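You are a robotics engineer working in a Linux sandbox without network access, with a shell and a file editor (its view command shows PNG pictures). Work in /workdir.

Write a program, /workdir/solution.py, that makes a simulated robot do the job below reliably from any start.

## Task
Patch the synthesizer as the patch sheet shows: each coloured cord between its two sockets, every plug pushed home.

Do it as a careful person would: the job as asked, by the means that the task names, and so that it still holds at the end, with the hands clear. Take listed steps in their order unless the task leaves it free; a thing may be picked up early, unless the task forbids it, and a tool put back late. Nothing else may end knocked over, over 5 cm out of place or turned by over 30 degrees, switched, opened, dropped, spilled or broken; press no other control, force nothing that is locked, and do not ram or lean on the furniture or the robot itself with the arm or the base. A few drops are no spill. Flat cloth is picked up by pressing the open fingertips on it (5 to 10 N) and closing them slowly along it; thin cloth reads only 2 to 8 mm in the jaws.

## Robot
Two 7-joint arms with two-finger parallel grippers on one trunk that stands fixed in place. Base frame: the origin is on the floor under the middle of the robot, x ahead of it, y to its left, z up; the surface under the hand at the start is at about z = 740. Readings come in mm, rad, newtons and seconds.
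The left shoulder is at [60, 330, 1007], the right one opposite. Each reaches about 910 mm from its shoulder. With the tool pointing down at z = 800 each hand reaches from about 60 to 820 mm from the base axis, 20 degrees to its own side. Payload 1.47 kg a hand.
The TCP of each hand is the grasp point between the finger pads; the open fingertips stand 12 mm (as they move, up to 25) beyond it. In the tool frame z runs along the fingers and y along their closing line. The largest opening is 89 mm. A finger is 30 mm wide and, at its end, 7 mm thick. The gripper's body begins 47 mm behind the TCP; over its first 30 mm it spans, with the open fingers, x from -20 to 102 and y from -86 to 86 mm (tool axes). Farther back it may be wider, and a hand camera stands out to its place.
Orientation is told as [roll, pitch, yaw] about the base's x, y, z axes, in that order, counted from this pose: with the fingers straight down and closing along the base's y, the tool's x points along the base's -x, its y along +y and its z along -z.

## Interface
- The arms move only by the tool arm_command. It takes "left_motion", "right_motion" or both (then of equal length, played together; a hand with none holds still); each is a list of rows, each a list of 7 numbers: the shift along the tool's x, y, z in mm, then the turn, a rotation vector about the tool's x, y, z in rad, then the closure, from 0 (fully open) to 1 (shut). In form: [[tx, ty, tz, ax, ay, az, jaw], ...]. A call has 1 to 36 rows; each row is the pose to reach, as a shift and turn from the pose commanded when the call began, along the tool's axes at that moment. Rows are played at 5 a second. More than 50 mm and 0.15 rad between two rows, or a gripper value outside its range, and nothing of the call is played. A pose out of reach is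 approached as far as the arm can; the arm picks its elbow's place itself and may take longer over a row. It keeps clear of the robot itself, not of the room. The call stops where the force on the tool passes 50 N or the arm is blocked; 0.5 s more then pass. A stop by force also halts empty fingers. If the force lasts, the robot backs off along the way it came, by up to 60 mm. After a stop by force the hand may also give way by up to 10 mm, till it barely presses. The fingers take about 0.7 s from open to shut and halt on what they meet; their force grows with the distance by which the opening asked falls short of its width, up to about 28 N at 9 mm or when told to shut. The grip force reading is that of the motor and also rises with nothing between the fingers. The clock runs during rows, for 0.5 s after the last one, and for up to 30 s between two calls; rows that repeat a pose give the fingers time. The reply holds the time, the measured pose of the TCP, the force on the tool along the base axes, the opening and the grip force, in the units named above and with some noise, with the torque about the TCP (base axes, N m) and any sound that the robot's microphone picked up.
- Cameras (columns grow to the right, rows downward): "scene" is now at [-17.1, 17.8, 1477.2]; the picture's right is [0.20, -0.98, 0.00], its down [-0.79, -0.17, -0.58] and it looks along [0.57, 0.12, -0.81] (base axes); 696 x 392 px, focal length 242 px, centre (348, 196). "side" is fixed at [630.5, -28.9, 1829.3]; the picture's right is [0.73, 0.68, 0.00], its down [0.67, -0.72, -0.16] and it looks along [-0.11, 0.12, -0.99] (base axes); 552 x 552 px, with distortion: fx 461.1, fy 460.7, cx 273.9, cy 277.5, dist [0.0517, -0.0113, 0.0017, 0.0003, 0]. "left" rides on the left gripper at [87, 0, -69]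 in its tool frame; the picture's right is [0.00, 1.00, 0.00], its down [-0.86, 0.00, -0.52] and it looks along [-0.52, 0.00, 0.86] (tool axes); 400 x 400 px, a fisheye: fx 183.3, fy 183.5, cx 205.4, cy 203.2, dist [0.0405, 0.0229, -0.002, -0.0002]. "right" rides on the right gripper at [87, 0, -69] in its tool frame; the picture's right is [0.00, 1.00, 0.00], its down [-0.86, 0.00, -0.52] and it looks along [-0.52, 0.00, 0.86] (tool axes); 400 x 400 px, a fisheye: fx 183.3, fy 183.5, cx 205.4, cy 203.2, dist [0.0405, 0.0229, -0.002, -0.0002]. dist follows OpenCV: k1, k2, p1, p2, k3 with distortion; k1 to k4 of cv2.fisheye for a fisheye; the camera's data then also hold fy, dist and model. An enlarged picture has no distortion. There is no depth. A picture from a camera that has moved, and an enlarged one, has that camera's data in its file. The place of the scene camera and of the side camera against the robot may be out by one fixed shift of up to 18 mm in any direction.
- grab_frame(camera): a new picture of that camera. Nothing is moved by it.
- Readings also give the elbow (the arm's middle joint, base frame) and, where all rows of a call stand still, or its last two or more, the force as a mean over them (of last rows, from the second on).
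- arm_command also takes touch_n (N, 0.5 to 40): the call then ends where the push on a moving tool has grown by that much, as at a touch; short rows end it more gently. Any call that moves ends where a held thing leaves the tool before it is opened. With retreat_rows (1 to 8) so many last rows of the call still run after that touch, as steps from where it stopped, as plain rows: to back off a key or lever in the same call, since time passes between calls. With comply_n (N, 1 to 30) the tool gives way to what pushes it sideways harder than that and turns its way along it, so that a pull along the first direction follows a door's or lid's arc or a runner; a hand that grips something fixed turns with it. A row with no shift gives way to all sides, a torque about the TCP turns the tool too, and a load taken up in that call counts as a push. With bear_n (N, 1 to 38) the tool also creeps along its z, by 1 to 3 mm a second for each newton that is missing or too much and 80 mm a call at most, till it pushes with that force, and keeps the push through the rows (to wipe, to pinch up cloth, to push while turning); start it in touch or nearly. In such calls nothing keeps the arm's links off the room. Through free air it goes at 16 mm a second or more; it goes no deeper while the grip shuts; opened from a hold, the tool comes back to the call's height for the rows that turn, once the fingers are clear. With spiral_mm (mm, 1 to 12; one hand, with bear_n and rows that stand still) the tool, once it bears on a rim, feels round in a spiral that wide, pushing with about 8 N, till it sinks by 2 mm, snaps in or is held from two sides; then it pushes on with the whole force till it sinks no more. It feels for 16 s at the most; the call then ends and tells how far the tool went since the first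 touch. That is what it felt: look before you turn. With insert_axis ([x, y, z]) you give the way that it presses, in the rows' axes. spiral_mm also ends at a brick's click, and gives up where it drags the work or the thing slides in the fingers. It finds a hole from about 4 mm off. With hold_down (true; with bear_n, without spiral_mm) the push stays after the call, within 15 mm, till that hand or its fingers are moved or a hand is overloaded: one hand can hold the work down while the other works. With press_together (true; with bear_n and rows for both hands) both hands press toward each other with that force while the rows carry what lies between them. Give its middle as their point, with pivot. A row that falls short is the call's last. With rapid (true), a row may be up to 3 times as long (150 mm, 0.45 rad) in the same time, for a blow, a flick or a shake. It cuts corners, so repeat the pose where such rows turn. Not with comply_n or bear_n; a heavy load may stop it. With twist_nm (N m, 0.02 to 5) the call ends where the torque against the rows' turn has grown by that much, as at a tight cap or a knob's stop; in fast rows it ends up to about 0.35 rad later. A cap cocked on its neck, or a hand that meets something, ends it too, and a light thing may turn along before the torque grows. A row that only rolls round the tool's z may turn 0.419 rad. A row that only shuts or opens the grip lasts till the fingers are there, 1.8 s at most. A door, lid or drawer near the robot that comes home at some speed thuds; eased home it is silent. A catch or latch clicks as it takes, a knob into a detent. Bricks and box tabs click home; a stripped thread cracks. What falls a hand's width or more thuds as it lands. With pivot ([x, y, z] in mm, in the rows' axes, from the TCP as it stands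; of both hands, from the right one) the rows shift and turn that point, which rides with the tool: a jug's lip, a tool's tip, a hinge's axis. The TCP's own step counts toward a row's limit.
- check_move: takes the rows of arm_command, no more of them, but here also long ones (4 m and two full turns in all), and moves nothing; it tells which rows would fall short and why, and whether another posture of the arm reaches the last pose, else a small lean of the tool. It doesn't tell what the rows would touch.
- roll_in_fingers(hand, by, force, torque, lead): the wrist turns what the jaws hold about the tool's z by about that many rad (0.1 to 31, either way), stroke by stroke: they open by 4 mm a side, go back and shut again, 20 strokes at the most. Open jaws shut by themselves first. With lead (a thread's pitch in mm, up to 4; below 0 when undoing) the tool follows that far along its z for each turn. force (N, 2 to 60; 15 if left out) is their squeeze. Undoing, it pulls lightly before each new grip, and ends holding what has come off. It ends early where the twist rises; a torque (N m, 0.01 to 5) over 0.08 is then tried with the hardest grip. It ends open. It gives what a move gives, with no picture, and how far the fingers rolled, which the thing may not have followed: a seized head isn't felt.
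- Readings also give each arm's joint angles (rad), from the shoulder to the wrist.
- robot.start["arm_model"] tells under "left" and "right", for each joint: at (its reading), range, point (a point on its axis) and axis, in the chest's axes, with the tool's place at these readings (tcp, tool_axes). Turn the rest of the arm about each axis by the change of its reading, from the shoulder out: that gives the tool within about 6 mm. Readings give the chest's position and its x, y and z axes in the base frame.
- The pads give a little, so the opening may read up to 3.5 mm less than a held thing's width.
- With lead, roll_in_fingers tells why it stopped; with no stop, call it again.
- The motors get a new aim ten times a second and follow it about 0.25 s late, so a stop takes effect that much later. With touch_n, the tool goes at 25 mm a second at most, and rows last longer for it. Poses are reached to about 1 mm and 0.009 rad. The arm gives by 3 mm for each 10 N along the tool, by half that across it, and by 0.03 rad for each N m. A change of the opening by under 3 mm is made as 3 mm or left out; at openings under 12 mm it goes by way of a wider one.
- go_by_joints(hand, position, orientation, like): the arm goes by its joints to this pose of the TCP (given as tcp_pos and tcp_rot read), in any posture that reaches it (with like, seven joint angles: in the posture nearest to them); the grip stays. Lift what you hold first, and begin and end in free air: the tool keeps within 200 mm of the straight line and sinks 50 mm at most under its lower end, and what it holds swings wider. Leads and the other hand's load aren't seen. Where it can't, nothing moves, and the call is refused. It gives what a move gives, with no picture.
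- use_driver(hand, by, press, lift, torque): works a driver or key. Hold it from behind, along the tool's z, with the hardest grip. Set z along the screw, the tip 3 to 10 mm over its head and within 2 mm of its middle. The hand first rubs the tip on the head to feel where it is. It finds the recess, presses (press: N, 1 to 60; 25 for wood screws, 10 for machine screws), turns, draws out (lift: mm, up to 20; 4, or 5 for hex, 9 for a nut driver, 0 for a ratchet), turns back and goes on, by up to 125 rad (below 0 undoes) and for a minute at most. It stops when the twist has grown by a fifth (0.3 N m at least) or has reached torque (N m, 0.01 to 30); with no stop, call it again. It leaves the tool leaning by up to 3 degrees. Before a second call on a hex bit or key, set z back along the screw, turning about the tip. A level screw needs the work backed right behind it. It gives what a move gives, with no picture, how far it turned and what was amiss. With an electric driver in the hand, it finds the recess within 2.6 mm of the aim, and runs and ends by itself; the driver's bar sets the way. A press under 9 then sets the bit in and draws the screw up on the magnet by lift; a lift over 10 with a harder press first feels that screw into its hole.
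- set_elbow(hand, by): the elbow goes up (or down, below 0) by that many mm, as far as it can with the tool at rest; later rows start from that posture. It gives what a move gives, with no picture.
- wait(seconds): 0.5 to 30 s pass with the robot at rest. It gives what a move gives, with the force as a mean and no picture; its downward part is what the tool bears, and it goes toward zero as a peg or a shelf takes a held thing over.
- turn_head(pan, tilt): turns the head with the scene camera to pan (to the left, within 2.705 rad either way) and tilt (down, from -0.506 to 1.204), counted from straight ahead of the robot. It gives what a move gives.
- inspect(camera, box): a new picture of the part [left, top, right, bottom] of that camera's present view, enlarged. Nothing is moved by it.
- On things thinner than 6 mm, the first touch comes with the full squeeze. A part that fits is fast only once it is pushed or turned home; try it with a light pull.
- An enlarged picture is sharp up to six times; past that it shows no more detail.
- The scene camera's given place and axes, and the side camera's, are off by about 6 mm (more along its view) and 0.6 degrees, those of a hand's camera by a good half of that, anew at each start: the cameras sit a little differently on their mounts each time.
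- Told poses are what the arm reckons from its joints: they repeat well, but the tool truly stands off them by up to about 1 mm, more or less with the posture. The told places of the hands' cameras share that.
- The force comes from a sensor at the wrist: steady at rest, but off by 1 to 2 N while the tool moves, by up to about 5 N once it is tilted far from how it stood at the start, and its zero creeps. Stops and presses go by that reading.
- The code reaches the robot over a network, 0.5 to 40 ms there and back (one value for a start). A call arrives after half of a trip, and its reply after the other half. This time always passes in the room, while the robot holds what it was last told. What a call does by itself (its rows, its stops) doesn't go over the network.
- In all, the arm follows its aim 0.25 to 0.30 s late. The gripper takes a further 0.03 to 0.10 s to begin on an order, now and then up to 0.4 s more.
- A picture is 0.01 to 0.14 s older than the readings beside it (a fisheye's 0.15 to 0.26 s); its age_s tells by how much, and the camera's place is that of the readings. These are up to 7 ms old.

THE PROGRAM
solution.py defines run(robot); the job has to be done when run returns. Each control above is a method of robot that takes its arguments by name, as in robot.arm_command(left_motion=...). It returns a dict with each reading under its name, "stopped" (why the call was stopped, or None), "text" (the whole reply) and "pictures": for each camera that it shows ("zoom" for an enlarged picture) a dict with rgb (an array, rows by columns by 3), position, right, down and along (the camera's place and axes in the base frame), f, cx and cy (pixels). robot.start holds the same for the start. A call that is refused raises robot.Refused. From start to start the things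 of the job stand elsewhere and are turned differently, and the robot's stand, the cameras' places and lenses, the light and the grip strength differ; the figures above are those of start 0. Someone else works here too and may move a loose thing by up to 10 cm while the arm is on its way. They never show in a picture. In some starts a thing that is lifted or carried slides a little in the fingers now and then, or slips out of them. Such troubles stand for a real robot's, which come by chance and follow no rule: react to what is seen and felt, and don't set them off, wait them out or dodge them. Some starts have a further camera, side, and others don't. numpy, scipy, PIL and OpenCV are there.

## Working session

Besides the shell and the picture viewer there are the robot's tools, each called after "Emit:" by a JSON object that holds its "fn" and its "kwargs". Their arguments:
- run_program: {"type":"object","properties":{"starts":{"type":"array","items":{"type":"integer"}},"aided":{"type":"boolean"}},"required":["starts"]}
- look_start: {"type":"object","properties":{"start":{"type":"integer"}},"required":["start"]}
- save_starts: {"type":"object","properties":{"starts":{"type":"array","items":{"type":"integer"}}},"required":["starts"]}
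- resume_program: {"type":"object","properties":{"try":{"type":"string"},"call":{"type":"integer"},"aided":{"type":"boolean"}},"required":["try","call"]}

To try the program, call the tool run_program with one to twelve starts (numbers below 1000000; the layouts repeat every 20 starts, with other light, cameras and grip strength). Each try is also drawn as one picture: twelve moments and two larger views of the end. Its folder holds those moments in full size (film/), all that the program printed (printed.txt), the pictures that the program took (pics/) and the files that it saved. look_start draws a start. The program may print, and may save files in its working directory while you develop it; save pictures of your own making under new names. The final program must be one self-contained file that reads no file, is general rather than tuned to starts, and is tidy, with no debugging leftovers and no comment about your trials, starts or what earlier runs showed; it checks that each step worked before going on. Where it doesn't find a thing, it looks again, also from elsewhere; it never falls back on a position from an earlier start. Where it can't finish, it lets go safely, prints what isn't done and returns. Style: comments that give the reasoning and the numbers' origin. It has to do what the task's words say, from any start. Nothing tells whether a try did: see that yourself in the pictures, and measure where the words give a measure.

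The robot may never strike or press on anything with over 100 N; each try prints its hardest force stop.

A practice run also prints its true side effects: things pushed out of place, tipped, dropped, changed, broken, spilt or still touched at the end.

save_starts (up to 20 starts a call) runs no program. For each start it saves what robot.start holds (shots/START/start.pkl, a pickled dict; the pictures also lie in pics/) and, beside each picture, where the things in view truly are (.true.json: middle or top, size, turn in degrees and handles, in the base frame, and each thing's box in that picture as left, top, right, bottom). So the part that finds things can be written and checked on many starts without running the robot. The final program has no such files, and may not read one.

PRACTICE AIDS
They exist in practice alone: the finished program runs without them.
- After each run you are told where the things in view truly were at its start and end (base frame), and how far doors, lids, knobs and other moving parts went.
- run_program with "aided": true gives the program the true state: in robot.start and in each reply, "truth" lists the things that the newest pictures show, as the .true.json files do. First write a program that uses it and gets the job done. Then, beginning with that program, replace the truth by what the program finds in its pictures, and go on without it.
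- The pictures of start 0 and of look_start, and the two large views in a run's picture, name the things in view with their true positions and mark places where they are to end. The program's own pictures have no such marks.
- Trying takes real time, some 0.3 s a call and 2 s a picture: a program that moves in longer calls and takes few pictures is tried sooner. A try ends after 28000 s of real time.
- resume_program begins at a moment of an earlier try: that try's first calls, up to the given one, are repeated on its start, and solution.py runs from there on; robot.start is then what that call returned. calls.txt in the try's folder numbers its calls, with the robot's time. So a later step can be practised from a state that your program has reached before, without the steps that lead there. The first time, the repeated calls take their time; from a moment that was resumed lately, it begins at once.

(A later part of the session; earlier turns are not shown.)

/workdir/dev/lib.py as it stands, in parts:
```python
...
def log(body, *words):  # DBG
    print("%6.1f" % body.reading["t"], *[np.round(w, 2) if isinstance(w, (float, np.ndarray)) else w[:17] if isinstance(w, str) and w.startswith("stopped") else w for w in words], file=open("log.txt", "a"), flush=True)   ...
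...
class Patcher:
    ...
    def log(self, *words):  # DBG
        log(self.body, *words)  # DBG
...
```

Emit:
{"fn": "run_program", "kwargs": {"starts": [0,1,2,3,4,5,6,7], "aided": true}}

```text
start 0: the program ran to its end; ended at 1015 s after 589 calls; force stops 0; side effects: none; picture: runs/016_start0/film.png
truly, at the start (base frame, mm): white patch cord middle [671.0, -214.0, 743.0]; white patch plug middle [569.0, -189.0, 747.0], turned -93.0 degrees; white patch plug middle [567.0, -229.0, 747.0], turned -93.0 degrees; red patch cord middle [502.0, 272.0, 743.0]; red patch plug middle [398.0, 284.0, 747.0], turned -85.0 degrees; red patch plug middle [402.0, 245.0, 747.0], turned -86.0 degrees; yellow patch cord middle [500.0, -306.0, 743.0]; yellow patch plug middle [407.0, -260.0, 747.0], turned -105.0 degrees; yellow patch plug middle [396.0, -298.0, 747.0], turned -105.0 degrees; blue patch cord middle [511.0, 201.0, 743.0]; blue patch plug middle [407.0, 195.0, 747.0], turned -76.0 degrees; blue patch plug middle [416.0, 157.0, 747.0], turned -76.0 degrees; green patch cord middle [484.0, 529.0, 743.0]; green patch plug middle [391.0, 482.0, 747.0], turned -52.0 degrees; green patch plug middle [416.0, 451.0, 747.0], turned -52.0 degrees; orange patch cord middle [729.0, -279.0, 743.0]
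truly, at the end (base frame, mm): white patch cord middle [543.0, 188.0, 825.0]; white patch plug middle [583.0, 108.0, 795.0], turned 78.0 degrees; white patch plug middle [515.0, 272.0, 747.0], turned 45.0 degrees; red patch cord middle [314.0, 219.0, 744.0]; red patch plug middle [284.0, 94.0, 747.0], turned -47.0 degrees; red patch plug middle [433.0, 294.0, 747.0], turned 113.0 degrees; yellow patch cord middle [527.0, -9.0, 826.0]; yellow patch plug middle [587.0, -76.0, 795.0], turned -161.0 degrees; yellow patch plug middle [510.0, 60.0, 795.0], turned 99.0 degrees; blue patch cord middle [548.0, -40.0, 819.0]; blue patch plug middle [586.0, -30.0, 795.0], turned 44.0 degrees; blue patch plug middle [511.0, 14.0, 795.0], turned 139.0 degrees; green patch cord middle [533.0, -105.0, 841.0]; green patch plug middle [512.0, -32.0, 795.0], turned -155.0 degrees; green patch plug middle [588.0, -122.0, 795.0], turned 99.0 degrees; orange patch cord middle [510.0, -105.0, 821.0]
NO SNAP purple
Trying again: the right hand did not get where it was sent (it fell short)
Trying again: the left hand did not get where it was sent (it fell short)
Trying again: the fingers closed to 0.0 mm, which is not the yellow plug's pin
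Trying again: the white plug is not seen clearly
Trying again: the white plug is not seen clearly
Trying again: the white plug is no longer where it lay
Trying again: the white plug is not seen clearly
Trying again: the white plug is not seen clearly
Trying again: the white plug is not seen clearly
Trying again: the white plug is not seen clearly
Trying again: the white plug is not seen clearly
open: {'white': [(0, 1)], 'red': [(0, 2), (1, 1)]}

start 1: the program ran to its end; ended at 871 s after 523 calls; force stops 1, the hardest at 54 N; side effects: none; picture: runs/016_start1/film.png
truly, at the start (base frame, mm): white patch cord middle [508.0, -161.0, 743.0]; white patch plug middle [424.0, -96.0, 747.0], turned -101.0 degrees; white patch plug middle [417.0, -135.0, 747.0], turned -101.0 degrees; red patch cord middle [533.0, 329.0, 743.0]; red patch plug middle [432.0, 301.0, 747.0], turned -63.0 degrees; red patch plug middle [450.0, 265.0, 747.0], turned -63.0 degrees; yellow patch cord middle [684.0, -439.0, 743.0]; yellow patch plug middle [581.0, -424.0, 747.0], turned -87.0 degrees; yellow patch plug middle [582.0, -464.0, 747.0], turned -88.0 degrees; blue patch cord middle [512.0, 139.0, 743.0]; blue patch plug middle [409.0, 159.0, 747.0], turned -90.0 degrees; blue patch plug middle [409.0, 119.0, 747.0], turned -90.0 degrees; green patch cord middle [697.0, 505.0, 743.0]; green patch plug middle [598.0, 470.0, 747.0], turned -59.0 degrees; green patch plug middle [619.0, 436.0, 747.0], turned -59.0 degrees; orange patch cord middle [530.0, -364.0, 743.0]
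truly, at the end (base frame, mm): white patch cord middle [531.0, 51.0, 809.0]; white patch plug middle [555.0, 79.0, 795.0], turned 78.0 degrees; white patch plug middle [534.0, 45.0, 797.0], turned -75.0 degrees; red patch cord middle [520.0, 1.0, 846.0]; red patch plug middle [535.0, 24.0, 797.0], turned 59.0 degrees; red patch plug middle [584.0, -8.0, 795.0], turned -145.0 degrees; yellow patch cord middle [560.0, -54.0, 817.0]; yellow patch plug middle [612.0, -96.0, 795.0], turned 109.0 degrees; yellow patch plug middle [499.0, 13.0, 796.0], turned 157.0 degrees; blue patch cord middle [529.0, -6.0, 824.0]; blue patch plug middle [598.0, -52.0, 795.0], turned -61.0 degrees; blue patch plug middle [513.0, -31.0, 795.0], turned 153.0 degrees; green patch cord middle [551.0, -133.0, 818.0]; green patch plug middle [528.0, -75.0, 795.0], turned 63.0 degrees; green patch plug middle [626.0, -139.0, 795.0], turned 63.0 degrees; orange patch cord middle [536.0, -125.0, 847.0]
NO SNAP white
NO SNAP red
open: {}

start 2: the program ran to its end; ended at 1005 s after 646 calls; force stops 0; side effects: none; picture: runs/016_start2/film.png
truly, at the start (base frame, mm): white patch cord middle [661.0, -129.0, 743.0]; white patch plug middle [557.0, -138.0, 747.0], turned -74.0 degrees; white patch plug middle [568.0, -176.0, 747.0], turned -74.0 degrees; red patch cord middle [568.0, 324.0, 743.0]; red patch plug middle [464.0, 312.0, 747.0], turned -72.0 degrees; red patch plug middle [476.0, 274.0, 747.0], turned -72.0 degrees; yellow patch cord middle [633.0, -399.0, 743.0]; yellow patch plug middle [561.0, -324.0, 747.0], turned -125.0 degrees; yellow patch plug middle [538.0, -356.0, 747.0], turned -125.0 degrees; blue patch cord middle [793.0, 263.0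, 743.0]; blue patch plug middle [703.0, 274.0, 747.0], turned -89.0 degrees; blue patch plug middle [704.0, 234.0, 747.0], turned -89.0 degrees; green patch cord middle [734.0, 516.0, 743.0]; green patch plug middle [633.0, 543.0, 747.0], turned -94.0 degrees; green patch plug middle [630.0, 504.0, 747.0], turned -94.0 degrees; orange patch cord middle [682.0, -257.0, 743.0]
truly, at the end (base frame, mm): white patch cord middle [587.0, 150.0, 821.0]; white patch plug middle [596.0, 110.0, 795.0], turned 137.0 degrees; white patch plug middle [599.0, 156.0, 795.0], turned 52.0 degrees; red patch cord middle [572.0, 116.0, 824.0]; red patch plug middle [559.0, 112.0, 795.0], turned 50.0 degrees; red patch plug middle [593.0, 64.0, 795.0], turned 106.0 degrees; yellow patch cord middle [332.0, 189.0, 748.0]; yellow patch plug middle [348.0, 135.0, 747.0], turned 147.0 degrees; yellow patch plug middle [430.0, 217.0, 747.0], turned -67.0 degrees; blue patch cord middle [439.0, 62.0, 776.0]; blue patch plug middle [519.0, 69.0, 795.0], turned 27.0 degrees; blue patch plug middle [292.0, 38.0, 747.0], turned 92.0 degrees; green patch cord middle [559.0, -45.0, 829.0]; green patch plug middle [586.0, -50.0, 809.0], turned -127.0 degrees; green patch plug middle [516.0, 23.0, 795.0], turned 56.0 degrees; orange patch cord middle [529.0, -83.0, 812.0]
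NO SNAP orange
Trying again: the yellow plug did not find its socket
NO SNAP green
Trying again: the fingers closed to 0.0 mm, which is not the yellow plug's pin
NO SNAP purple
Trying again: the fingers closed to 0.0 mm, which is not the blue plug's pin
Trying again: the fingers closed to 0.0 mm, which is not the blue plug's pin
Trying again: the fingers closed to 0.0 mm, which is not the blue plug's pin
Trying again: the fingers closed to 0.0 mm, which is not the blue plug's pin
Trying again: the fingers closed to 0.0 mm, which is not the blue plug's pin
Trying again: the fingers closed to 0.0 mm, which is not the blue plug's pin
Trying again: the fingers closed to 0.0 mm, which is not the blue plug's pin
Trying again: the fingers closed to 0.0 mm, which is not the blue plug's pin
Trying again: the fingers closed to 0.0 mm, which is not the blue plug's pin
open: {'yellow': [(0, 4), (2, 1)], 'blue': [(0, 3)]}

start 3: the program ran to its end; ended at 549 s after 369 calls; force stops 2, the hardest at 50 N; side effects: none; picture: runs/016_start3/film.png
truly, at the start (base frame, mm): white patch cord middle [671.0, -218.0, 743.0]; white patch plug middle [572.0, -184.0, 747.0], turned -98.0 degrees; white patch plug middle [566.0, -224.0, 747.0], turned -98.0 degrees; red patch cord middle [820.0, 281.0, 743.0]; red patch plug middle [723.0, 321.0, 747.0], turned -101.0 degrees; red patch plug middle [715.0, 282.0, 747.0], turned -101.0 degrees; yellow patch cord middle [647.0, -320.0, 743.0]; yellow patch plug middle [542.0, -328.0, 747.0], turned -60.0 degrees; yellow patch plug middle [562.0, -362.0, 747.0], turned -60.0 degrees; blue patch cord middle [677.0, 246.0, 743.0]; blue patch plug middle [576.0, 274.0, 747.0], turned -94.0 degrees; blue patch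 plug middle [573.0, 234.0, 747.0], turned -94.0 degrees; green patch cord middle [607.0, 413.0, 743.0]; green patch plug middle [503.0, 421.0, 747.0], turned -83.0 degrees; green patch plug middle [508.0, 381.0, 747.0], turned -83.0 degrees; orange patch cord middle [775.0, -292.0, 743.0]
truly, at the end (base frame, mm): white patch cord middle [586.0, 109.0, 798.0]; white patch plug middle [449.0, 69.0, 747.0], turned -66.0 degrees; white patch plug middle [672.0, 70.0, 795.0], turned 136.0 degrees; red patch cord middle [820.0, 281.0, 743.0]; red patch plug middle [723.0, 321.0, 747.0], turned -101.0 degrees; red patch plug middle [715.0, 282.0, 747.0], turned -101.0 degrees; yellow patch cord middle [647.0, -320.0, 743.0]; yellow patch plug middle [542.0, -328.0, 747.0], turned -60.0 degrees; yellow patch plug middle [562.0, -362.0, 747.0], turned -60.0 degrees; blue patch cord middle [677.0, 246.0, 743.0]; blue patch plug middle [576.0, 274.0, 747.0], turned -94.0 degrees; blue patch plug middle [573.0, 234.0, 747.0], turned -94.0 degrees; green patch cord middle [607.0, 413.0, 743.0]; green patch plug middle [503.0, 421.0, 747.0], turned -83.0 degrees; green patch plug middle [508.0, 381.0, 747.0], turned -83.0 degrees; orange patch cord middle [775.0, -292.0, 743.0]
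Trying again: the fingers closed to 0.0 mm, which is not the white plug's pin
Trying again: the fingers closed to 0.0 mm, which is not the white plug's pin
Trying again: the fingers closed to 0.0 mm, which is not the white plug's pin
Trying again: the fingers closed to 0.0 mm, which is not the white plug's pin
Trying again: the fingers closed to 0.0 mm, which is not the white plug's pin
Trying again: the fingers closed to 0.0 mm, which is not the white plug's pin
Trying again: the white plug is not seen in the right hand
Trying again: the fingers closed to 0.0 mm, which is not the white plug's pin
Trying again: the fingers closed to 0.0 mm, which is not the white plug's pin
Trying again: the fingers closed to 0.0 mm, which is not the white plug's pin
Trying again: the fingers closed to 0.0 mm, which is not the white plug's pin
Trying again: the fingers closed to 0.0 mm, which is not the white plug's pin
Trying again: the fingers closed to 0.0 mm, which is not the white plug's pin
Trying again: the fingers closed to 0.0 mm, which is not the white plug's pin
Trying again: the fingers closed to 0.0 mm, which is not the white plug's body
Trying again: the fingers closed to 0.0 mm, which is not the white plug's pin
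Trying again: the fingers closed to 0.0 mm, which is not the white plug's pin
Trying again: the fingers closed to 0.0 mm, which is not the white plug's pin
Trying again: the fingers closed to 0.0 mm, which is not the white plug's pin
Trying again: the fingers closed to 0.0 mm, which is not the white plug's pin
Trying again: the fingers closed to 0.0 mm, which is not the white plug's pin
open: {'white': [(0, 0)], 'red': [(0, 2), (1, 1)], 'orange': [(1, 4), (1, 5)], 'yellow': [(0, 4), (2, 1)], 'green': [(0, 5), (2, 3)], 'blue': [(0, 3), (2, 2)], 'purple': [(1, 0), (1, 3)]}

start 4: the program ran to its end; ended at 159 s after 136 calls; force stops 0; side effects: none; picture: runs/016_start4/film.png
truly, at the start (base frame, mm): white patch cord middle [636.0, -229.0, 743.0]; white patch plug middle [539.0, -190.0, 747.0], turned -100.0 degrees; white patch plug middle [531.0, -230.0, 747.0], turned -101.0 degrees; red patch cord middle [610.0, 316.0, 743.0]; red patch plug middle [506.0, 325.0, 747.0], turned -84.0 degrees; red patch plug middle [511.0, 284.0, 747.0], turned -83.0 degrees; yellow patch cord middle [637.0, -467.0, 743.0]; yellow patch plug middle [563.0, -394.0, 747.0], turned -124.0 degrees; yellow patch plug middle [541.0, -427.0, 747.0], turned -124.0 degrees; blue patch cord middle [487.0, 123.0, 743.0]; blue patch plug middle [402.0, 125.0, 747.0], turned -106.0 degrees; blue patch plug middle [391.0, 87.0, 747.0], turned -106.0 degrees; green patch cord middle [502.0, 393.0, 743.0]; green patch plug middle [399.0, 412.0, 747.0], turned -89.0 degrees; green patch plug middle [400.0, 372.0, 747.0], turned -89.0 degrees; orange patch cord middle [711.0, -338.0, 743.0]
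truly, at the end (base frame, mm): white patch cord middle [636.0, -229.0, 743.0]; white patch plug middle [539.0, -190.0, 747.0], turned -100.0 degrees; white patch plug middle [531.0, -230.0, 747.0], turned -101.0 degrees; red patch cord middle [610.0, 316.0, 743.0]; red patch plug middle [506.0, 325.0, 747.0], turned -84.0 degrees; red patch plug middle [511.0, 284.0, 747.0], turned -83.0 degrees; yellow patch cord middle [637.0, -467.0, 743.0]; yellow patch plug middle [563.0, -394.0, 747.0], turned -124.0 degrees; yellow patch plug middle [541.0, -427.0, 747.0], turned -124.0 degrees; blue patch cord middle [460.0, -13.0, 776.0]; blue patch plug middle [514.0, 15.0, 795.0], turned 146.0 degrees; blue patch plug middle [444.0, 70.0, 747.0], turned 127.0 degrees; green patch cord middle [502.0, 393.0, 743.0]; green patch plug middle [399.0, 412.0, 747.0], turned -89.0 degrees; green patch plug middle [400.0, 372.0, 747.0], turned -89.0 degrees; orange patch cord middle [711.0, -338.0, 743.0]
Trying again: the blue plug is not seen clearly
Trying again: no plug was seen within reach
Trying again: no plug was seen within reach
Trying again: no plug was seen within reach
Trying again: no plug was seen within reach
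Trying again: no plug was seen within reach
Trying again: no plug was seen within reach
Trying again: no plug was seen within reach
Trying again: no plug was seen within reach
Trying again: no plug was seen within reach
Trying again: no plug was seen within reach
Trying again: no plug was seen within reach
Trying again: no plug was seen within reach
Trying again: no plug was seen within reach
Trying again: no plug was seen within reach
Trying again: no plug was seen within reach
Trying again: no plug was seen within reach
Trying again: no plug was seen within reach
Trying again: no plug was seen within reach
Trying again: no plug was seen within reach
Trying again: no plug was seen within reach
open: {'white': [(0, 0), (0, 1)], 'red': [(0, 2), (1, 1)], 'orange': [(1, 4), (1, 5)], 'yellow': [(0, 4), (2, 1)], 'green': [(0, 5), (2, 3)], 'blue': [(0, 3)], 'purple': [(1, 0), (1, 3)]}

start 5: the program ran to its end; ended at 525 s after 361 calls; force stops 3, the hardest at 50 N; side effects: none; picture: runs/016_start5/film.png
truly, at the start (base frame, mm): white patch cord middle [607.0, -214.0, 743.0]; white patch plug middle [523.0, -152.0, 747.0], turned -115.0 degrees; white patch plug middle [506.0, -189.0, 747.0], turned -115.0 degrees; red patch cord middle [649.0, 378.0, 744.0]; red patch plug middle [549.0, 342.0, 747.0], turned -60.0 degrees; red patch plug middle [573.0, 308.0, 747.0], turned -61.0 degrees; yellow patch cord middle [620.0, -329.0, 743.0]; yellow patch plug middle [520.0, -299.0, 747.0], turned -96.0 degrees; yellow patch plug middle [516.0, -338.0, 747.0], turned -96.0 degrees; blue patch cord middle [632.0, 212.0, 743.0]; blue patch plug middle [527.0, 215.0, 747.0], turned -80.0 degrees; blue patch plug middle [534.0, 175.0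, 747.0], turned -80.0 degrees; green patch cord middle [654.0, 414.0, 744.0]; green patch plug middle [554.0, 442.0, 747.0], turned -93.0 degrees; green patch plug middle [550.0, 406.0, 747.0], turned -96.0 degrees; orange patch cord middle [779.0, -281.0, 743.0]
truly, at the end (base frame, mm): white patch cord middle [612.0, 131.0, 818.0]; white patch plug middle [687.0, 88.0, 795.0], turned 135.0 degrees; white patch plug middle [499.0, 97.0, 747.0], turned 109.0 degrees; red patch cord middle [649.0, 378.0, 744.0]; red patch plug middle [549.0, 342.0, 747.0], turned -60.0 degrees; red patch plug middle [573.0, 308.0, 747.0], turned -61.0 degrees; yellow patch cord middle [620.0, -329.0, 743.0]; yellow patch plug middle [520.0, -299.0, 747.0], turned -96.0 degrees; yellow patch plug middle [516.0, -338.0, 747.0], turned -96.0 degrees; blue patch cord middle [632.0, 212.0, 743.0]; blue patch plug middle [527.0, 215.0, 747.0], turned -80.0 degrees; blue patch plug middle [534.0, 175.0, 747.0], turned -80.0 degrees; green patch cord middle [654.0, 414.0, 744.0]; green patch plug middle [554.0, 442.0, 747.0], turned -93.0 degrees; green patch plug middle [550.0, 406.0, 747.0], turned -96.0 degrees; orange patch cord middle [779.0, -281.0, 743.0]
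Trying again: the fingers closed to 0.0 mm, which is not the white plug's pin
Trying again: the fingers closed to 0.0 mm, which is not the white plug's pin
Trying again: the fingers closed to 0.0 mm, which is not the white plug's pin
Trying again: the fingers closed to 0.0 mm, which is not the white plug's pin
Trying again: the fingers closed to 0.0 mm, which is not the white plug's pin
Trying again: the fingers closed to 0.0 mm, which is not the white plug's pin
Trying again: the fingers closed to 0.0 mm, which is not the white plug's pin
Trying again: the fingers closed to 0.0 mm, which is not the white plug's pin
Trying again: the fingers closed to 0.0 mm, which is not the white plug's pin
Trying again: the white plug is not seen in the right hand
Trying again: the fingers closed to 0.0 mm, which is not the white plug's pin
Trying again: the fingers closed to 0.0 mm, which is not the white plug's pin
Trying again: the fingers closed to 0.0 mm, which is not the white plug's pin
Trying again: the fingers closed to 0.0 mm, which is not the white plug's pin
Trying again: the fingers closed to 0.0 mm, which is not the white plug's pin
Trying again: the fingers closed to 0.0 mm, which is not the white plug's pin
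Trying again: the fingers closed to 0.0 mm, which is not the white plug's pin
Trying again: the fingers closed to 0.0 mm, which is not the white plug's pin
Trying again: the fingers closed to 0.0 mm, which is not the white plug's pin
Trying again: the fingers closed to 4.8 mm, which is not the white plug's pin
Trying again: the fingers closed to 0.0 mm, which is not the white plug's pin
open: {'white': [(0, 0)], 'red': [(0, 2), (1, 1)], 'orange': [(1, 4), (1, 5)], 'yellow': [(0, 4), (2, 1)], 'green': [(0, 5), (2, 3)], 'blue': [(0, 3), (2, 2)], 'purple': [(1, 0), (1, 3)]}

start 6: the program ran to its end; ended at 450 s after 319 calls; force stops 0; side effects: none; picture: runs/016_start6/film.png
truly, at the start (base frame, mm): white patch cord middle [662.0, -374.0, 743.0]; white patch plug middle [565.0, -336.0, 747.0], turned -100.0 degrees; white patch plug middle [558.0, -375.0, 747.0], turned -100.0 degrees; red patch cord middle [554.0, 204.0, 744.0]; red patch plug middle [458.0, 157.0, 747.0], turned -56.0 degrees; red patch plug middle [484.0, 130.0, 747.0], turned -55.0 degrees; yellow patch cord middle [636.0, -615.0, 743.0]; yellow patch plug middle [561.0, -542.0, 747.0], turned -124.0 degrees; yellow patch plug middle [539.0, -575.0, 747.0], turned -124.0 degrees; blue patch cord middle [675.0, 43.0, 743.0]; blue patch plug middle [586.0, 97.0, 747.0], turned -110.0 degrees; blue patch plug middle [572.0, 60.0, 747.0], turned -110.0 degrees; green patch cord middle [546.0, 242.0, 745.0]; green patch plug middle [479.0, 320.0, 747.0], turned -124.0 degrees; green patch plug middle [438.0, 268.0, 747.0], turned -112.0 degrees; orange patch cord middle [734.0, -393.0, 745.0]
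truly, at the end (base frame, mm): white patch cord middle [654.0, 53.0, 780.0]; white patch plug middle [617.0, 189.0, 747.0], turned -159.0 degrees; white patch plug middle [629.0, -18.0, 795.0], turned 56.0 degrees; red patch cord middle [555.0, 204.0, 744.0]; red patch plug middle [459.0, 158.0, 747.0], turned -56.0 degrees; red patch plug middle [484.0, 130.0, 747.0], turned -56.0 degrees; yellow patch cord middle [636.0, -615.0, 743.0]; yellow patch plug middle [561.0, -542.0, 747.0], turned -124.0 degrees; yellow patch plug middle [539.0, -575.0, 747.0], turned -124.0 degrees; blue patch cord middle [675.0, 43.0, 743.0]; blue patch plug middle [586.0, 97.0, 747.0], turned -110.0 degrees; blue patch plug middle [572.0, 60.0, 747.0], turned -110.0 degrees; green patch cord middle [546.0, 244.0, 745.0]; green patch plug middle [476.0, 323.0, 747.0], turned -125.0 degrees; green patch plug middle [440.0, 269.0, 747.0], turned -114.0 degrees; orange patch cord middle [733.0, -392.0, 743.0]
Trying again: the fingers met something beside the white plug
Trying again: the fingers met something beside the white plug
Trying again: the fingers met something beside the white plug
Trying again: the fingers met something beside the white plug
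Trying again: the fingers met something beside the white plug
Trying again: the fingers met something beside the white plug
Trying again: the fingers met something beside the white plug
Trying again: the fingers met something beside the white plug
Trying again: the fingers met something beside the white plug
Trying again: the fingers met something beside the white plug
Trying again: the fingers met something beside the white plug
Trying again: the fingers met something beside the white plug
Trying again: the fingers met something beside the white plug
Trying again: the fingers met something beside the white plug
Trying again: the fingers met something beside the white plug
Trying again: the fingers met something beside the white plug
Trying again: the fingers met something beside the white plug
Trying again: the fingers met something beside the white plug
Trying again: the fingers met something beside the white plug
Trying again: the fingers met something beside the white plug
Trying again: the fingers met something beside the white plug
open: {'white': [(0, 1)], 'red': [(0, 2), (1, 1)], 'orange': [(1, 4), (1, 5)], 'yellow': [(0, 4), (2, 1)], 'green': [(0, 5), (2, 3)], 'blue': [(0, 3), (2, 2)], 'purple': [(1, 0), (1, 3)]}

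start 7: the program ran to its end; ended at 710 s after 417 calls; force stops 0; side effects: pat yellow lead a is still touched; pat yellow lead is still touched; pat yellow lead a does not stay where it was left; picture: runs/016_start7/film.png
truly, at the start (base frame, mm): white patch cord middle [631.0, -187.0, 743.0]; white patch plug middle [542.0, -132.0, 747.0], turned -111.0 degrees; white patch plug middle [528.0, -169.0, 747.0], turned -111.0 degrees; red patch cord middle [603.0, 357.0, 743.0]; red patch plug middle [502.0, 383.0, 747.0], turned -93.0 degrees; red patch plug middle [500.0, 343.0, 747.0], turned -93.0 degrees; yellow patch cord middle [676.0, -339.0, 743.0]; yellow patch plug middle [576.0, -312.0, 747.0], turned -95.0 degrees; yellow patch plug middle [572.0, -351.0, 747.0], turned -95.0 degrees; blue patch cord middle [765.0, 272.0, 743.0]; blue patch plug middle [662.0, 293.0, 747.0], turned -91.0 degrees; blue patch plug middle [662.0, 253.0, 747.0], turned -91.0 degrees; green patch cord middle [806.0, 493.0, 743.0]; green patch plug middle [703.0, 512.0, 747.0], turned -89.0 degrees; green patch plug middle [704.0, 472.0, 747.0], turned -89.0 degrees; orange patch cord middle [727.0, -258.0, 743.0]
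truly, at the end (base frame, mm): white patch cord middle [541.0, 133.0, 844.0]; white patch plug middle [555.0, 140.0, 796.0], turned -175.0 degrees; white patch plug middle [541.0, 184.0, 799.0], turned 0.0 degrees; red patch cord middle [534.0, 146.0, 815.0]; red patch plug middle [568.0, 96.0, 795.0], turned 69.0 degrees; red patch plug middle [519.0, 129.0, 795.0], turned 50.0 degrees; yellow patch cord middle [366.0, 123.0, 844.0]; yellow patch plug middle [306.0, 128.0, 841.0], turned -110.0 degrees; yellow patch plug middle [484.0, 118.0, 797.0], turned 178.0 degrees; blue patch cord middle [765.0, 272.0, 743.0]; blue patch plug middle [662.0, 293.0, 747.0], turned -91.0 degrees; blue patch plug middle [662.0, 253.0, 747.0], turned -91.0 degrees; green patch cord middle [806.0, 493.0, 743.0]; green patch plug middle [703.0, 512.0, 747.0], turned -89.0 degrees; green patch plug middle [704.0, 472.0, 747.0], turned -89.0 degrees; orange patch cord middle [554.0, -54.0, 842.0]
Trying again: the fingers met something beside the white plug
NO SNAP purple
NO SNAP white
Trying again: the yellow plug did not find its socket
Not done: the right hand did not get where it was sent (it fell short)
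```

```bash
cd /workdir; cat > dev/l.sh <<'E'
#!/bin/bash
# l.sh RUN t0 t1 [grep -v pattern]: log lines between two times
awk -v a=$2 -v b=$3 '$1>=a && $1<=b' /workdir/runs/$1/log.txt | grep -v "${4:-sheet\|panel}" | sed -E "s/ +/ /g; s/\[ /[/g; s/ \]/]/g; s/'TRUE-est', //; s/stopped in row/stop/" | cut -c1-${5:-170}
E
chmod +x dev/l.sh; dev/l.sh 016_start3 60 150; echo; dev/l.sh 016_start5 85 130; echo;  dev/l.sh 016_start6 90 125; echo; dev/l.sh 016_start4 90 135
```

```text
 62.9 offered 6.4 [-0.3 -0.1 -0.5] [0.39 0.65 -0.33 1.61 0.97 2.35 -1.99]
 67.0 offer seen [0. 0.12 -1.26] [0. -0.05 1.] 0.9 ([-1.1, -0.1, -1.0], 56.0, 34)
 70.3 grip 13.6 [-0.2 0.2 0.1] [-0.2 -0.1 -0.3]
 82.9 hover 13.6 [0. -0.1 -0.1] [0.37 0.77 0.05 1.17 -0.04 1.21 -0.28]
 82.9 track left 0.37 1.98
 85.0 ring [-0.08 -0.18 -0.]
 86.4 aligned [0.1 -0.2 -0.2] [0.8 0.41 -0.07] 320.0 ([-0.9, 0.2, -0.9], 137.0, 0)
 89.1 feel 0 None 8.77 [1.3 0. 1.1]
 92.5 note left [-4.5 2.8 15.4] ['heard: snap']
 92.5 push None 28.87 [-4.5 2.8 15.4]
 93.3 note left [0.8 0.1 9.4] []
 93.3 in 28.87 [0.8 0.1 9.4] ([-0.2, -0.3, 0.0], 137.0, 0)
 99.6 track scene 0.92 0.0
 99.6 scan w(445,77,-162|0.87)
 99.6 PLAN white (0, 0) right c7.5 f1 [502.73 70.63 900.] -145.62 -1.0 0.0 20.0 60.0
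 109.1 examine [442.87 76.29 747.31] [-0.93 -0.31 -0.2] 0.96 moved [-2.05 -1.18 0.31] ([0.1, -0.3, -0.3], -75.0, 82)
 112.8 down None [0.76 0.76 0.37] [-0.4 0.1 0.2]
 114.0 pinch 0.0 [-0.9 -0.1 4.2]
 114.0 TROUBLE the fingers closed to 0.0 mm, which is not the white plug's pin
 119.9 track scene 0.93 0.0
 119.9 scan w(445,77,-162|0.86)
 119.9 PLAN white (0, 0) right c11.5 f1 [502.67 70.69 900.] -145.62 -1.0 0.0 20.0 60.0
 129.3 examine [442.84 75.14 747.38] [-0.92 -0.32 -0.21] 0.97 moved [-1.72 -1.78 0.38] ([0.2, -0.1, -0.4], -74.0, 82)
 133.1 down None [-0.71 0.91 -0.62] [-0.4 0.4 0.5]
 134.3 pinch 0.0 [-0.4 -0.1 3.5]
 134.3 TROUBLE the fingers closed to 0.0 mm, which is not the white plug's pin
 140.0 track scene 0.94 0.0
 140.0 scan w(445,76,-162|0.91)
 140.0 PLAN white (0, 0) right c15.5 f1 [502.69 70.74 900.] -145.62 -1.0 0.0 20.0 60.0
 147.7 examine [442.19 74.65 747.18] [-0.93 -0.32 -0.2] 0.98 moved [-2.39 -1.73 0.18] ([0.8, 0.4, -0.2], -74.0, 82)

 86.7 hover 13.5 [0. -0.2 -0.3] [0.35 0.8 0.03 1.11 -0.02 1.23 -0.32]
 86.7 track left 0.34 0.0
 89.0 ring [0.17 0.23 -0.]
 90.3 aligned [0.3 -0.2 0.1] [-0.07 0.25 -0.43] 320.0 ([-0.0, 0.1, 0.4], 139.0, 0)
 92.9 feel 0 None 9.23 [-0.2 1.7 -0.1]
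 96.1 push None 23.33 [-6.8 4.2 19.9]
 98.2 note left [-7.4 4.7 24.4] ['heard: snap']
 98.2 push None 34.43 [-7.4 4.7 24.4]
 99.0 note left [0.3 2. 15.] []
 99.0 in 34.43 [0.3 2. 15.] ([0.9, 0.4, 0.0], 135.0, 1)
 104.6 track scene 0.8 0.0
 104.6 scan w(497,106,-165|0.94)
 104.6 PLAN white (0, 0) right c5.7 f1 [602.75 235.38 860.] 85.62 -1.0 0.0 80.0 60.0
 113.8 examine [495.85 105.47 748.15] [-0.94 -0.26 -0.23] 0.97 moved [-1.28 -0.93 1.15] ([0.2, 0.5, -1.2], 104.0, 82)
 117.3 down None [-1.02 0.07 -0.35] [-0.5 -0.3 -0.5]
 118.5 pinch 0.0 [-1.6 -0.7 2.9]
 118.5 TROUBLE the fingers closed to 0.0 mm, which is not the white plug's pin
 124.2 track scene 0.81 0.0
 124.2 scan w(498,104,-164|0.90)
 124.2 PLAN white (0, 0) right c9.7 f1 [602.71 235.64 900.] 85.62 -1.0 0.0 80.0 60.0

 91.7 feel -1.6 None 9.89 [1.5 1. -0.2]
 94.8 push None 27.49 [-2.4 4. 14.3]
 96.6 note left [-8.5 9.5 24.7] ['heard: snap']
 96.6 push None 31.89 [-8.5 9.5 24.7]
 97.3 note left [-2.5 6.1 15.8] []
 97.3 in 31.89 [-2.5 6.1 15.8] ([0.9, 1.2, 0.0], 56.0, 0)
 103.4 track scene 0.78 0.0
 103.4 scan w(620,189,111|0.98)
 103.4 PLAN white (0, 1) left c6.9 f1 [470.6 40.01 860.] 160.0 1.0 0.0 -20.0 60.0
 111.0 examine [617.13 188.66 746.69] [-0.36 0.93 -0.01] 0.98 moved [-3.09 -0.57 -0.31] ([-0.1, 0.3, 0.3], -159.0, 90)
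 114.8 down stop 6 [-0.36 0.07 5.68] [0.1 0. 1.5]
 114.8 TROUBLE the fingers met something beside the white plug
 119.1 track scene 0.79 0.0
 119.1 scan w(620,189,111|0.98)
 119.1 PLAN white (0, 1) left c10.9 f1 [470.53 40.09 860.] 160.0 1.0 0.0 -20.0 60.0

 90.3 aligned [0. 0.2 -0.3] [-0.24 0.19 -0.13] 320.0 ([-0.4, -0.2, 1.1], 146.0, 0)
 92.5 feel 0 stop 8 2.83 [0.1 0.4 0.]
 96.0 feel 1.6 stop 5 1.83 [0. 0.2 0.1]
 100.2 feel -1.6 None 10.43 [1.9 -0.2 0.3]
 103.4 note left [-2. 3.5 13.3] ['heard: snap']
 103.4 push None 31.43 [-2. 3.5 13.3]
 104.2 note left [0.3 1.8 7.9] []
 104.2 in 31.43 [0.3 1.8 7.9] ([-0.8, 1.0, 0.0], 146.0, 0)
 109.5 track scene 0.86 0.0
 109.5 scan b(443,28,-84|0.94)
 109.5 PLAN blue (0, 3) right c28.0 f1 [384.75 -94.59 900.] -140.0 -1.0 0.0 -60.0 60.0
 122.8 examine [456.59 44.12 750.67] [0.9 -0.34 0.25] 0.5 moved [13.8 16.11 3.67] ([-12.6, 25.9, -3.7], 127.0, 90)
 122.8 TROUBLE the blue plug is not seen clearly
 127.1 track scene 0.86 0.0
 127.1 scan b(447,72,36|0.95)
 127.1 TROUBLE no plug was seen within reach
 127.1 track scene 0.86 0.0
 127.1 scan b(447,72,36|0.95)
 127.1 TROUBLE no plug was seen within reach
 127.1 track scene 0.86 0.0
 127.1 scan b(447,72,36|0.95)
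 127.1 TROUBLE no plug was seen within reach
 127.1 track scene 0.86 0.0
 127.1 scan b(447,72,36|0.95)
 127.1 TROUBLE no plug was seen within reach
 127.1 track scene 0.86 0.0
 127.1 scan b(447,72,36|0.96)
 127.1 TROUBLE no plug was seen within reach
 127.1 track scene 0.86 0.0
 127.1 scan b(447,72,36|0.95)
 127.1 TROUBLE no plug was seen within reach
 127.1 track scene 0.86 0.0
 127.1 scan b(447,72,36|0.95)
 127.1 TROUBLE no plug was seen within reach
 127.1 track scene 0.86 0.0
 127.1 scan b(447,72,35|0.95)
 127.1 TROUBLE no plug was seen within reach
 127.1 track scene 0.86 0.0
 127.1 scan b(447,72,36|0.95)
 127.1 TROUBLE no plug was seen within reach
 127.1 track scene 0.86 0.0
 127.1 scan b(447,72,36|0.95)
 127.1 TROUBLE no plug was seen within reach
 127.1 track scene 0.86 0.0
 127.1 scan b(447,72,36|0.95)
 127.1 TROUBLE no plug was seen within reach
 127.1 track scene 0.86 0.0
 127.1 scan b(447,72,35|0.95)
 127.1 TROUBLE no plug was seen within reach
 127.1 track scene 0.86 0.0
 127.1 scan b(447,72,36|0.94)
 127.1 TROUBLE no plug was seen within reach
 127.1 track scene 0.86 0.0
 127.1 scan b(447,72,36|0.95)
 127.1 TROUBLE no plug was seen within reach
 127.1 track scene 0.86 0.0
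 127.1 scan b(447,72,36|0.95)
 127.1 TROUBLE no plug was seen within reach
 127.1 track scene 0.86 0.0
 127.1 scan b(447,72,35|0.96)
 127.1 TROUBLE no plug was seen within reach
 127.1 track scene 0.86 0.0
 127.1 scan b(447,72,36|0.95)
 127.1 TROUBLE no plug was seen within reach
 127.1 track scene 0.86 0.0
 127.1 scan b(447,72,36|0.95)
 127.1 TROUBLE no plug was seen within reach
 127.1 track scene 0.86 0.0
 127.1 scan b(447,72,36|0.95)
 127.1 TROUBLE no plug was seen within reach
 127.1 track scene 0.86 0.0
 127.1 scan b(447,72,35|0.95)
 127.1 TROUBLE no plug was seen within reach
```

```bash
cd /workdir && wc -l src/*.py && cat src/00_head.py src/10_view.py
```

```text
  131 src/00_head.py
   69 src/10_view.py
  138 src/20_panel.py
  127 src/30_plugs.py
   82 src/40_sheet.py
   79 src/50_arm.py
  120 src/55_body.py
   47 src/58_room.py
  234 src/60_plan.py
  396 src/70_task.py
 1423 total
"""Patch the synthesizer as its patch sheet shows.

A plug lies flat but has to go in upright, between other plugs, so it is handed over: one hand (the picker) pinches
the pin and turns the plug tip down; the other (the setter) takes the body from behind, closing at right angles to
the picker, which centres the plug both ways, and pushes it into the socket until it snaps.
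Lengths are in mm and angles in rad, in the base frame unless said otherwise.
"""
import collections
import copy
import re  # DBG
import itertools
from types import SimpleNamespace as Plan

import cv2
import numpy as np
from scipy import ndimage, optimize, spatial
from scipy.spatial.transform import Rotation

TABLE_Z = 740.0                   # the table top, from the task's description
PANEL_Z = 790.0                   # the synthesizer's case is 50 mm high; the hand cameras refine this
ROW_PITCH, COL_PITCH = 37.0, 46.0  # 3 x 6 sockets, measured with the hand cameras; row 0 is at the back, column 0 left
SOCKETS = [(row, col) for row in range(3) for col in range(6)]
RING_R = 8.3                      # a socket shows as a dark hole in a grey ring
CASE = (-62.0, 110.0, 152.0)      # the case's front, back and half width, from the middle of the sockets

# A plug along its axis, counted from its middle toward the tip: strain relief, body, pin.
TAIL, BODY_BACK, BODY_FRONT, TIP = -35.0, -25.0, 5.0, 35.0
BODY_R, PIN_R = 7.0, 3.2

UP = np.array([0.0, 0.0, 1.0])
HANDS = ("left", "right")
OTHER = {"left": "right", "right": "left"}
SIDE = {"left": 1.0, "right": -1.0}


class Trouble(Exception):
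    """A step did not work; the message says what was seen or felt."""


# ---------------------------------------------------------------------------------------------------- geometry

def unit(v):
    v = np.asarray(v, float)
    return v / np.linalg.norm(v, axis=-1, keepdims=True)


def heading(angle):
    return np.stack([np.cos(angle), np.sin(angle), np.zeros_like(angle, float)], -1)


def azimuth(v):
    return np.arctan2(v[..., 1], v[..., 0])


def span(v):
    """The level length of vectors."""
    return np.hypot(v[..., 0], v[..., 1])


def wrap(angle):
    return (angle + np.pi) % (2 * np.pi) - np.pi


def turn(vector):
    """The matrix of a rotation vector."""
    return Rotation.from_rotvec(np.array(vector, float)).as_matrix()


def rotvec(matrix):
    return Rotation.from_matrix(np.array(matrix)).as_rotvec()


def flip(matrix):
    return np.swapaxes(matrix, -1, -2)


def axes(z, x):
    """Axes as columns, with z as given and x as near to the given one as it can be."""
    z, x = np.broadcast_arrays(unit(z), x)
    x = unit(x - z * np.sum(x * z, -1, keepdims=True))
    return np.stack([x, np.cross(z, x), z], -1)


def choices(*values):
    """Every combination of the values, as one array for each."""
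    return [grid.ravel() for grid in np.meshgrid(*values, indexing="ij")]


class Pose:
    """A place and three axes (as columns), or a whole array of them. a @ b is b, given in a's axes, in the base's."""

    def __init__(self, place, frame):
        shape = np.broadcast_shapes(np.shape(place)[:-1], np.shape(frame)[:-2])
        self.place = np.broadcast_to(np.asarray(place, float), (*shape, 3))
        self.axes = np.broadcast_to(frame, (*shape, 3, 3))
        self.x, self.y, self.z = np.moveaxis(self.axes, -1, 0)

    def __getitem__(self, index):
        return Pose(self.place[index], self.axes[index])

    def __matmul__(self, other):
        return Pose(self.point(other.place), self.axes @ other.axes)

    def __add__(self, shift):
        return Pose(self.place + shift, self.axes)

    def point(self, local):
        return self.place + (self.axes @ np.asarray(local, float)[..., None])[..., 0]

    def shifted(self, local):
        return Pose(self.point(local), self.axes)

    def inverse(self):
        return Pose(-(flip(self.axes) @ self.place[..., None])[..., 0], flip(self.axes))

    def toward(self, end, share):
        """The pose that lies that share of the way to end."""
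        return Pose(self.place + share * (end.place - self.place),
                    self.axes @ turn(share * rotvec(flip(self.axes) @ end.axes)))

    def stride(self, end, step, twist):
        """How many steps of so many mm and rad it takes to end."""
        return max(np.linalg.norm(end.place - self.place, axis=-1).max() / step,
                   np.linalg.norm(rotvec(flip(self.axes) @ end.axes), axis=-1).max() / twist)


def distance_to_segment(points, start, end):
    share = np.clip((points - start) @ (end - start) / np.sum((end - start) ** 2), 0, 1)
    return np.linalg.norm(points - start - share[..., None] * (end - start), axis=-1)


# ---------------------------------------------------------------------------------------------------- pictures

class View:
    """An enlarged (pinhole) picture, with the camera's place and its axes: right, down and along as columns."""

    def __init__(self, picture, place, camera_axes):
        self.picture, self.place, self.axes = picture, place, camera_axes
        self.rgb = np.asarray(picture["rgb"], np.float32)
        self.f = float(picture["f"])
        self.centre = np.array([picture["cx"], picture["cy"]], float)
        self.maps = {}

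    def fixed(self, fix):
        """The same picture with the camera shifted and turned in its own axes."""
        other = copy.copy(self)
        other.place, other.axes = self.place + self.axes @ fix[:3], self.axes @ turn(fix[3:])
        return other

    def project(self, points):
        local = (np.asarray(points, float) - self.place) @ self.axes
        return self.centre + self.f * local[..., :2] / np.maximum(local[..., 2:], 1e-3)

    def ray(self, pixels):
        flat = (np.asarray(pixels, float) - self.centre) / self.f
        return unit(np.concatenate([flat, np.ones_like(flat[..., :1])], -1) @ self.axes.T)

    def on_plane(self, pixels, point, normal=UP):
        rays = self.ray(pixels)
        return self.place + rays * (np.dot(point - self.place, normal) / (rays @ normal))[..., None]

    def pixel_size(self, point):
        return float(np.dot(point - self.place, self.axes[:, 2])) / self.f

    def sees(self, points, margin=0):
        uv = self.project(points)
        return ((uv >= margin) & (uv <= np.array(self.rgb.shape[1::-1]) - 1 - margin)).all(-1)

    def sample(self, image, points):
        """Values of a map of this picture's size where the points (rows by columns by 3) show; 0 outside it."""
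        uv = np.clip(self.project(points), -9, 9999).astype(np.float32)
        return cv2.remap(image, uv[..., 0], uv[..., 1], cv2.INTER_LINEAR)

    def grey(self):
        return self.rgb.mean(2)


def level_grid(middle, half_x, half_y, step=1.0, yaw=0.0):
    """Points of a level patch; its rows run along the heading yaw and its columns to the left of that."""
    x, y = np.meshgrid(np.arange(-half_x, half_x + step / 2, step), np.arange(-half_y, half_y + step / 2, step),
                       indexing="ij")
    return middle + x[..., None] * heading(yaw) + y[..., None] * heading(yaw + np.pi / 2)


def corners(middle, half_x, half_y):
    return middle + np.column_stack(choices((-half_x, half_x), (-half_y, half_y), (0,)))


def blur(image, sigma):
    return cv2.GaussianBlur(image, (0, 0), sigma)


def annulus(inner, outer):
    """A kernel that takes the mean between two radii."""
    n = int(np.ceil(outer))
    r = np.hypot(*np.mgrid[-n:n + 1, -n:n + 1])
    kernel = np.clip(outer + 0.5 - r, 0, 1) * np.clip(r - inner + 0.5, 0, 1)
    return (kernel / kernel.sum()).astype(np.float32)
```

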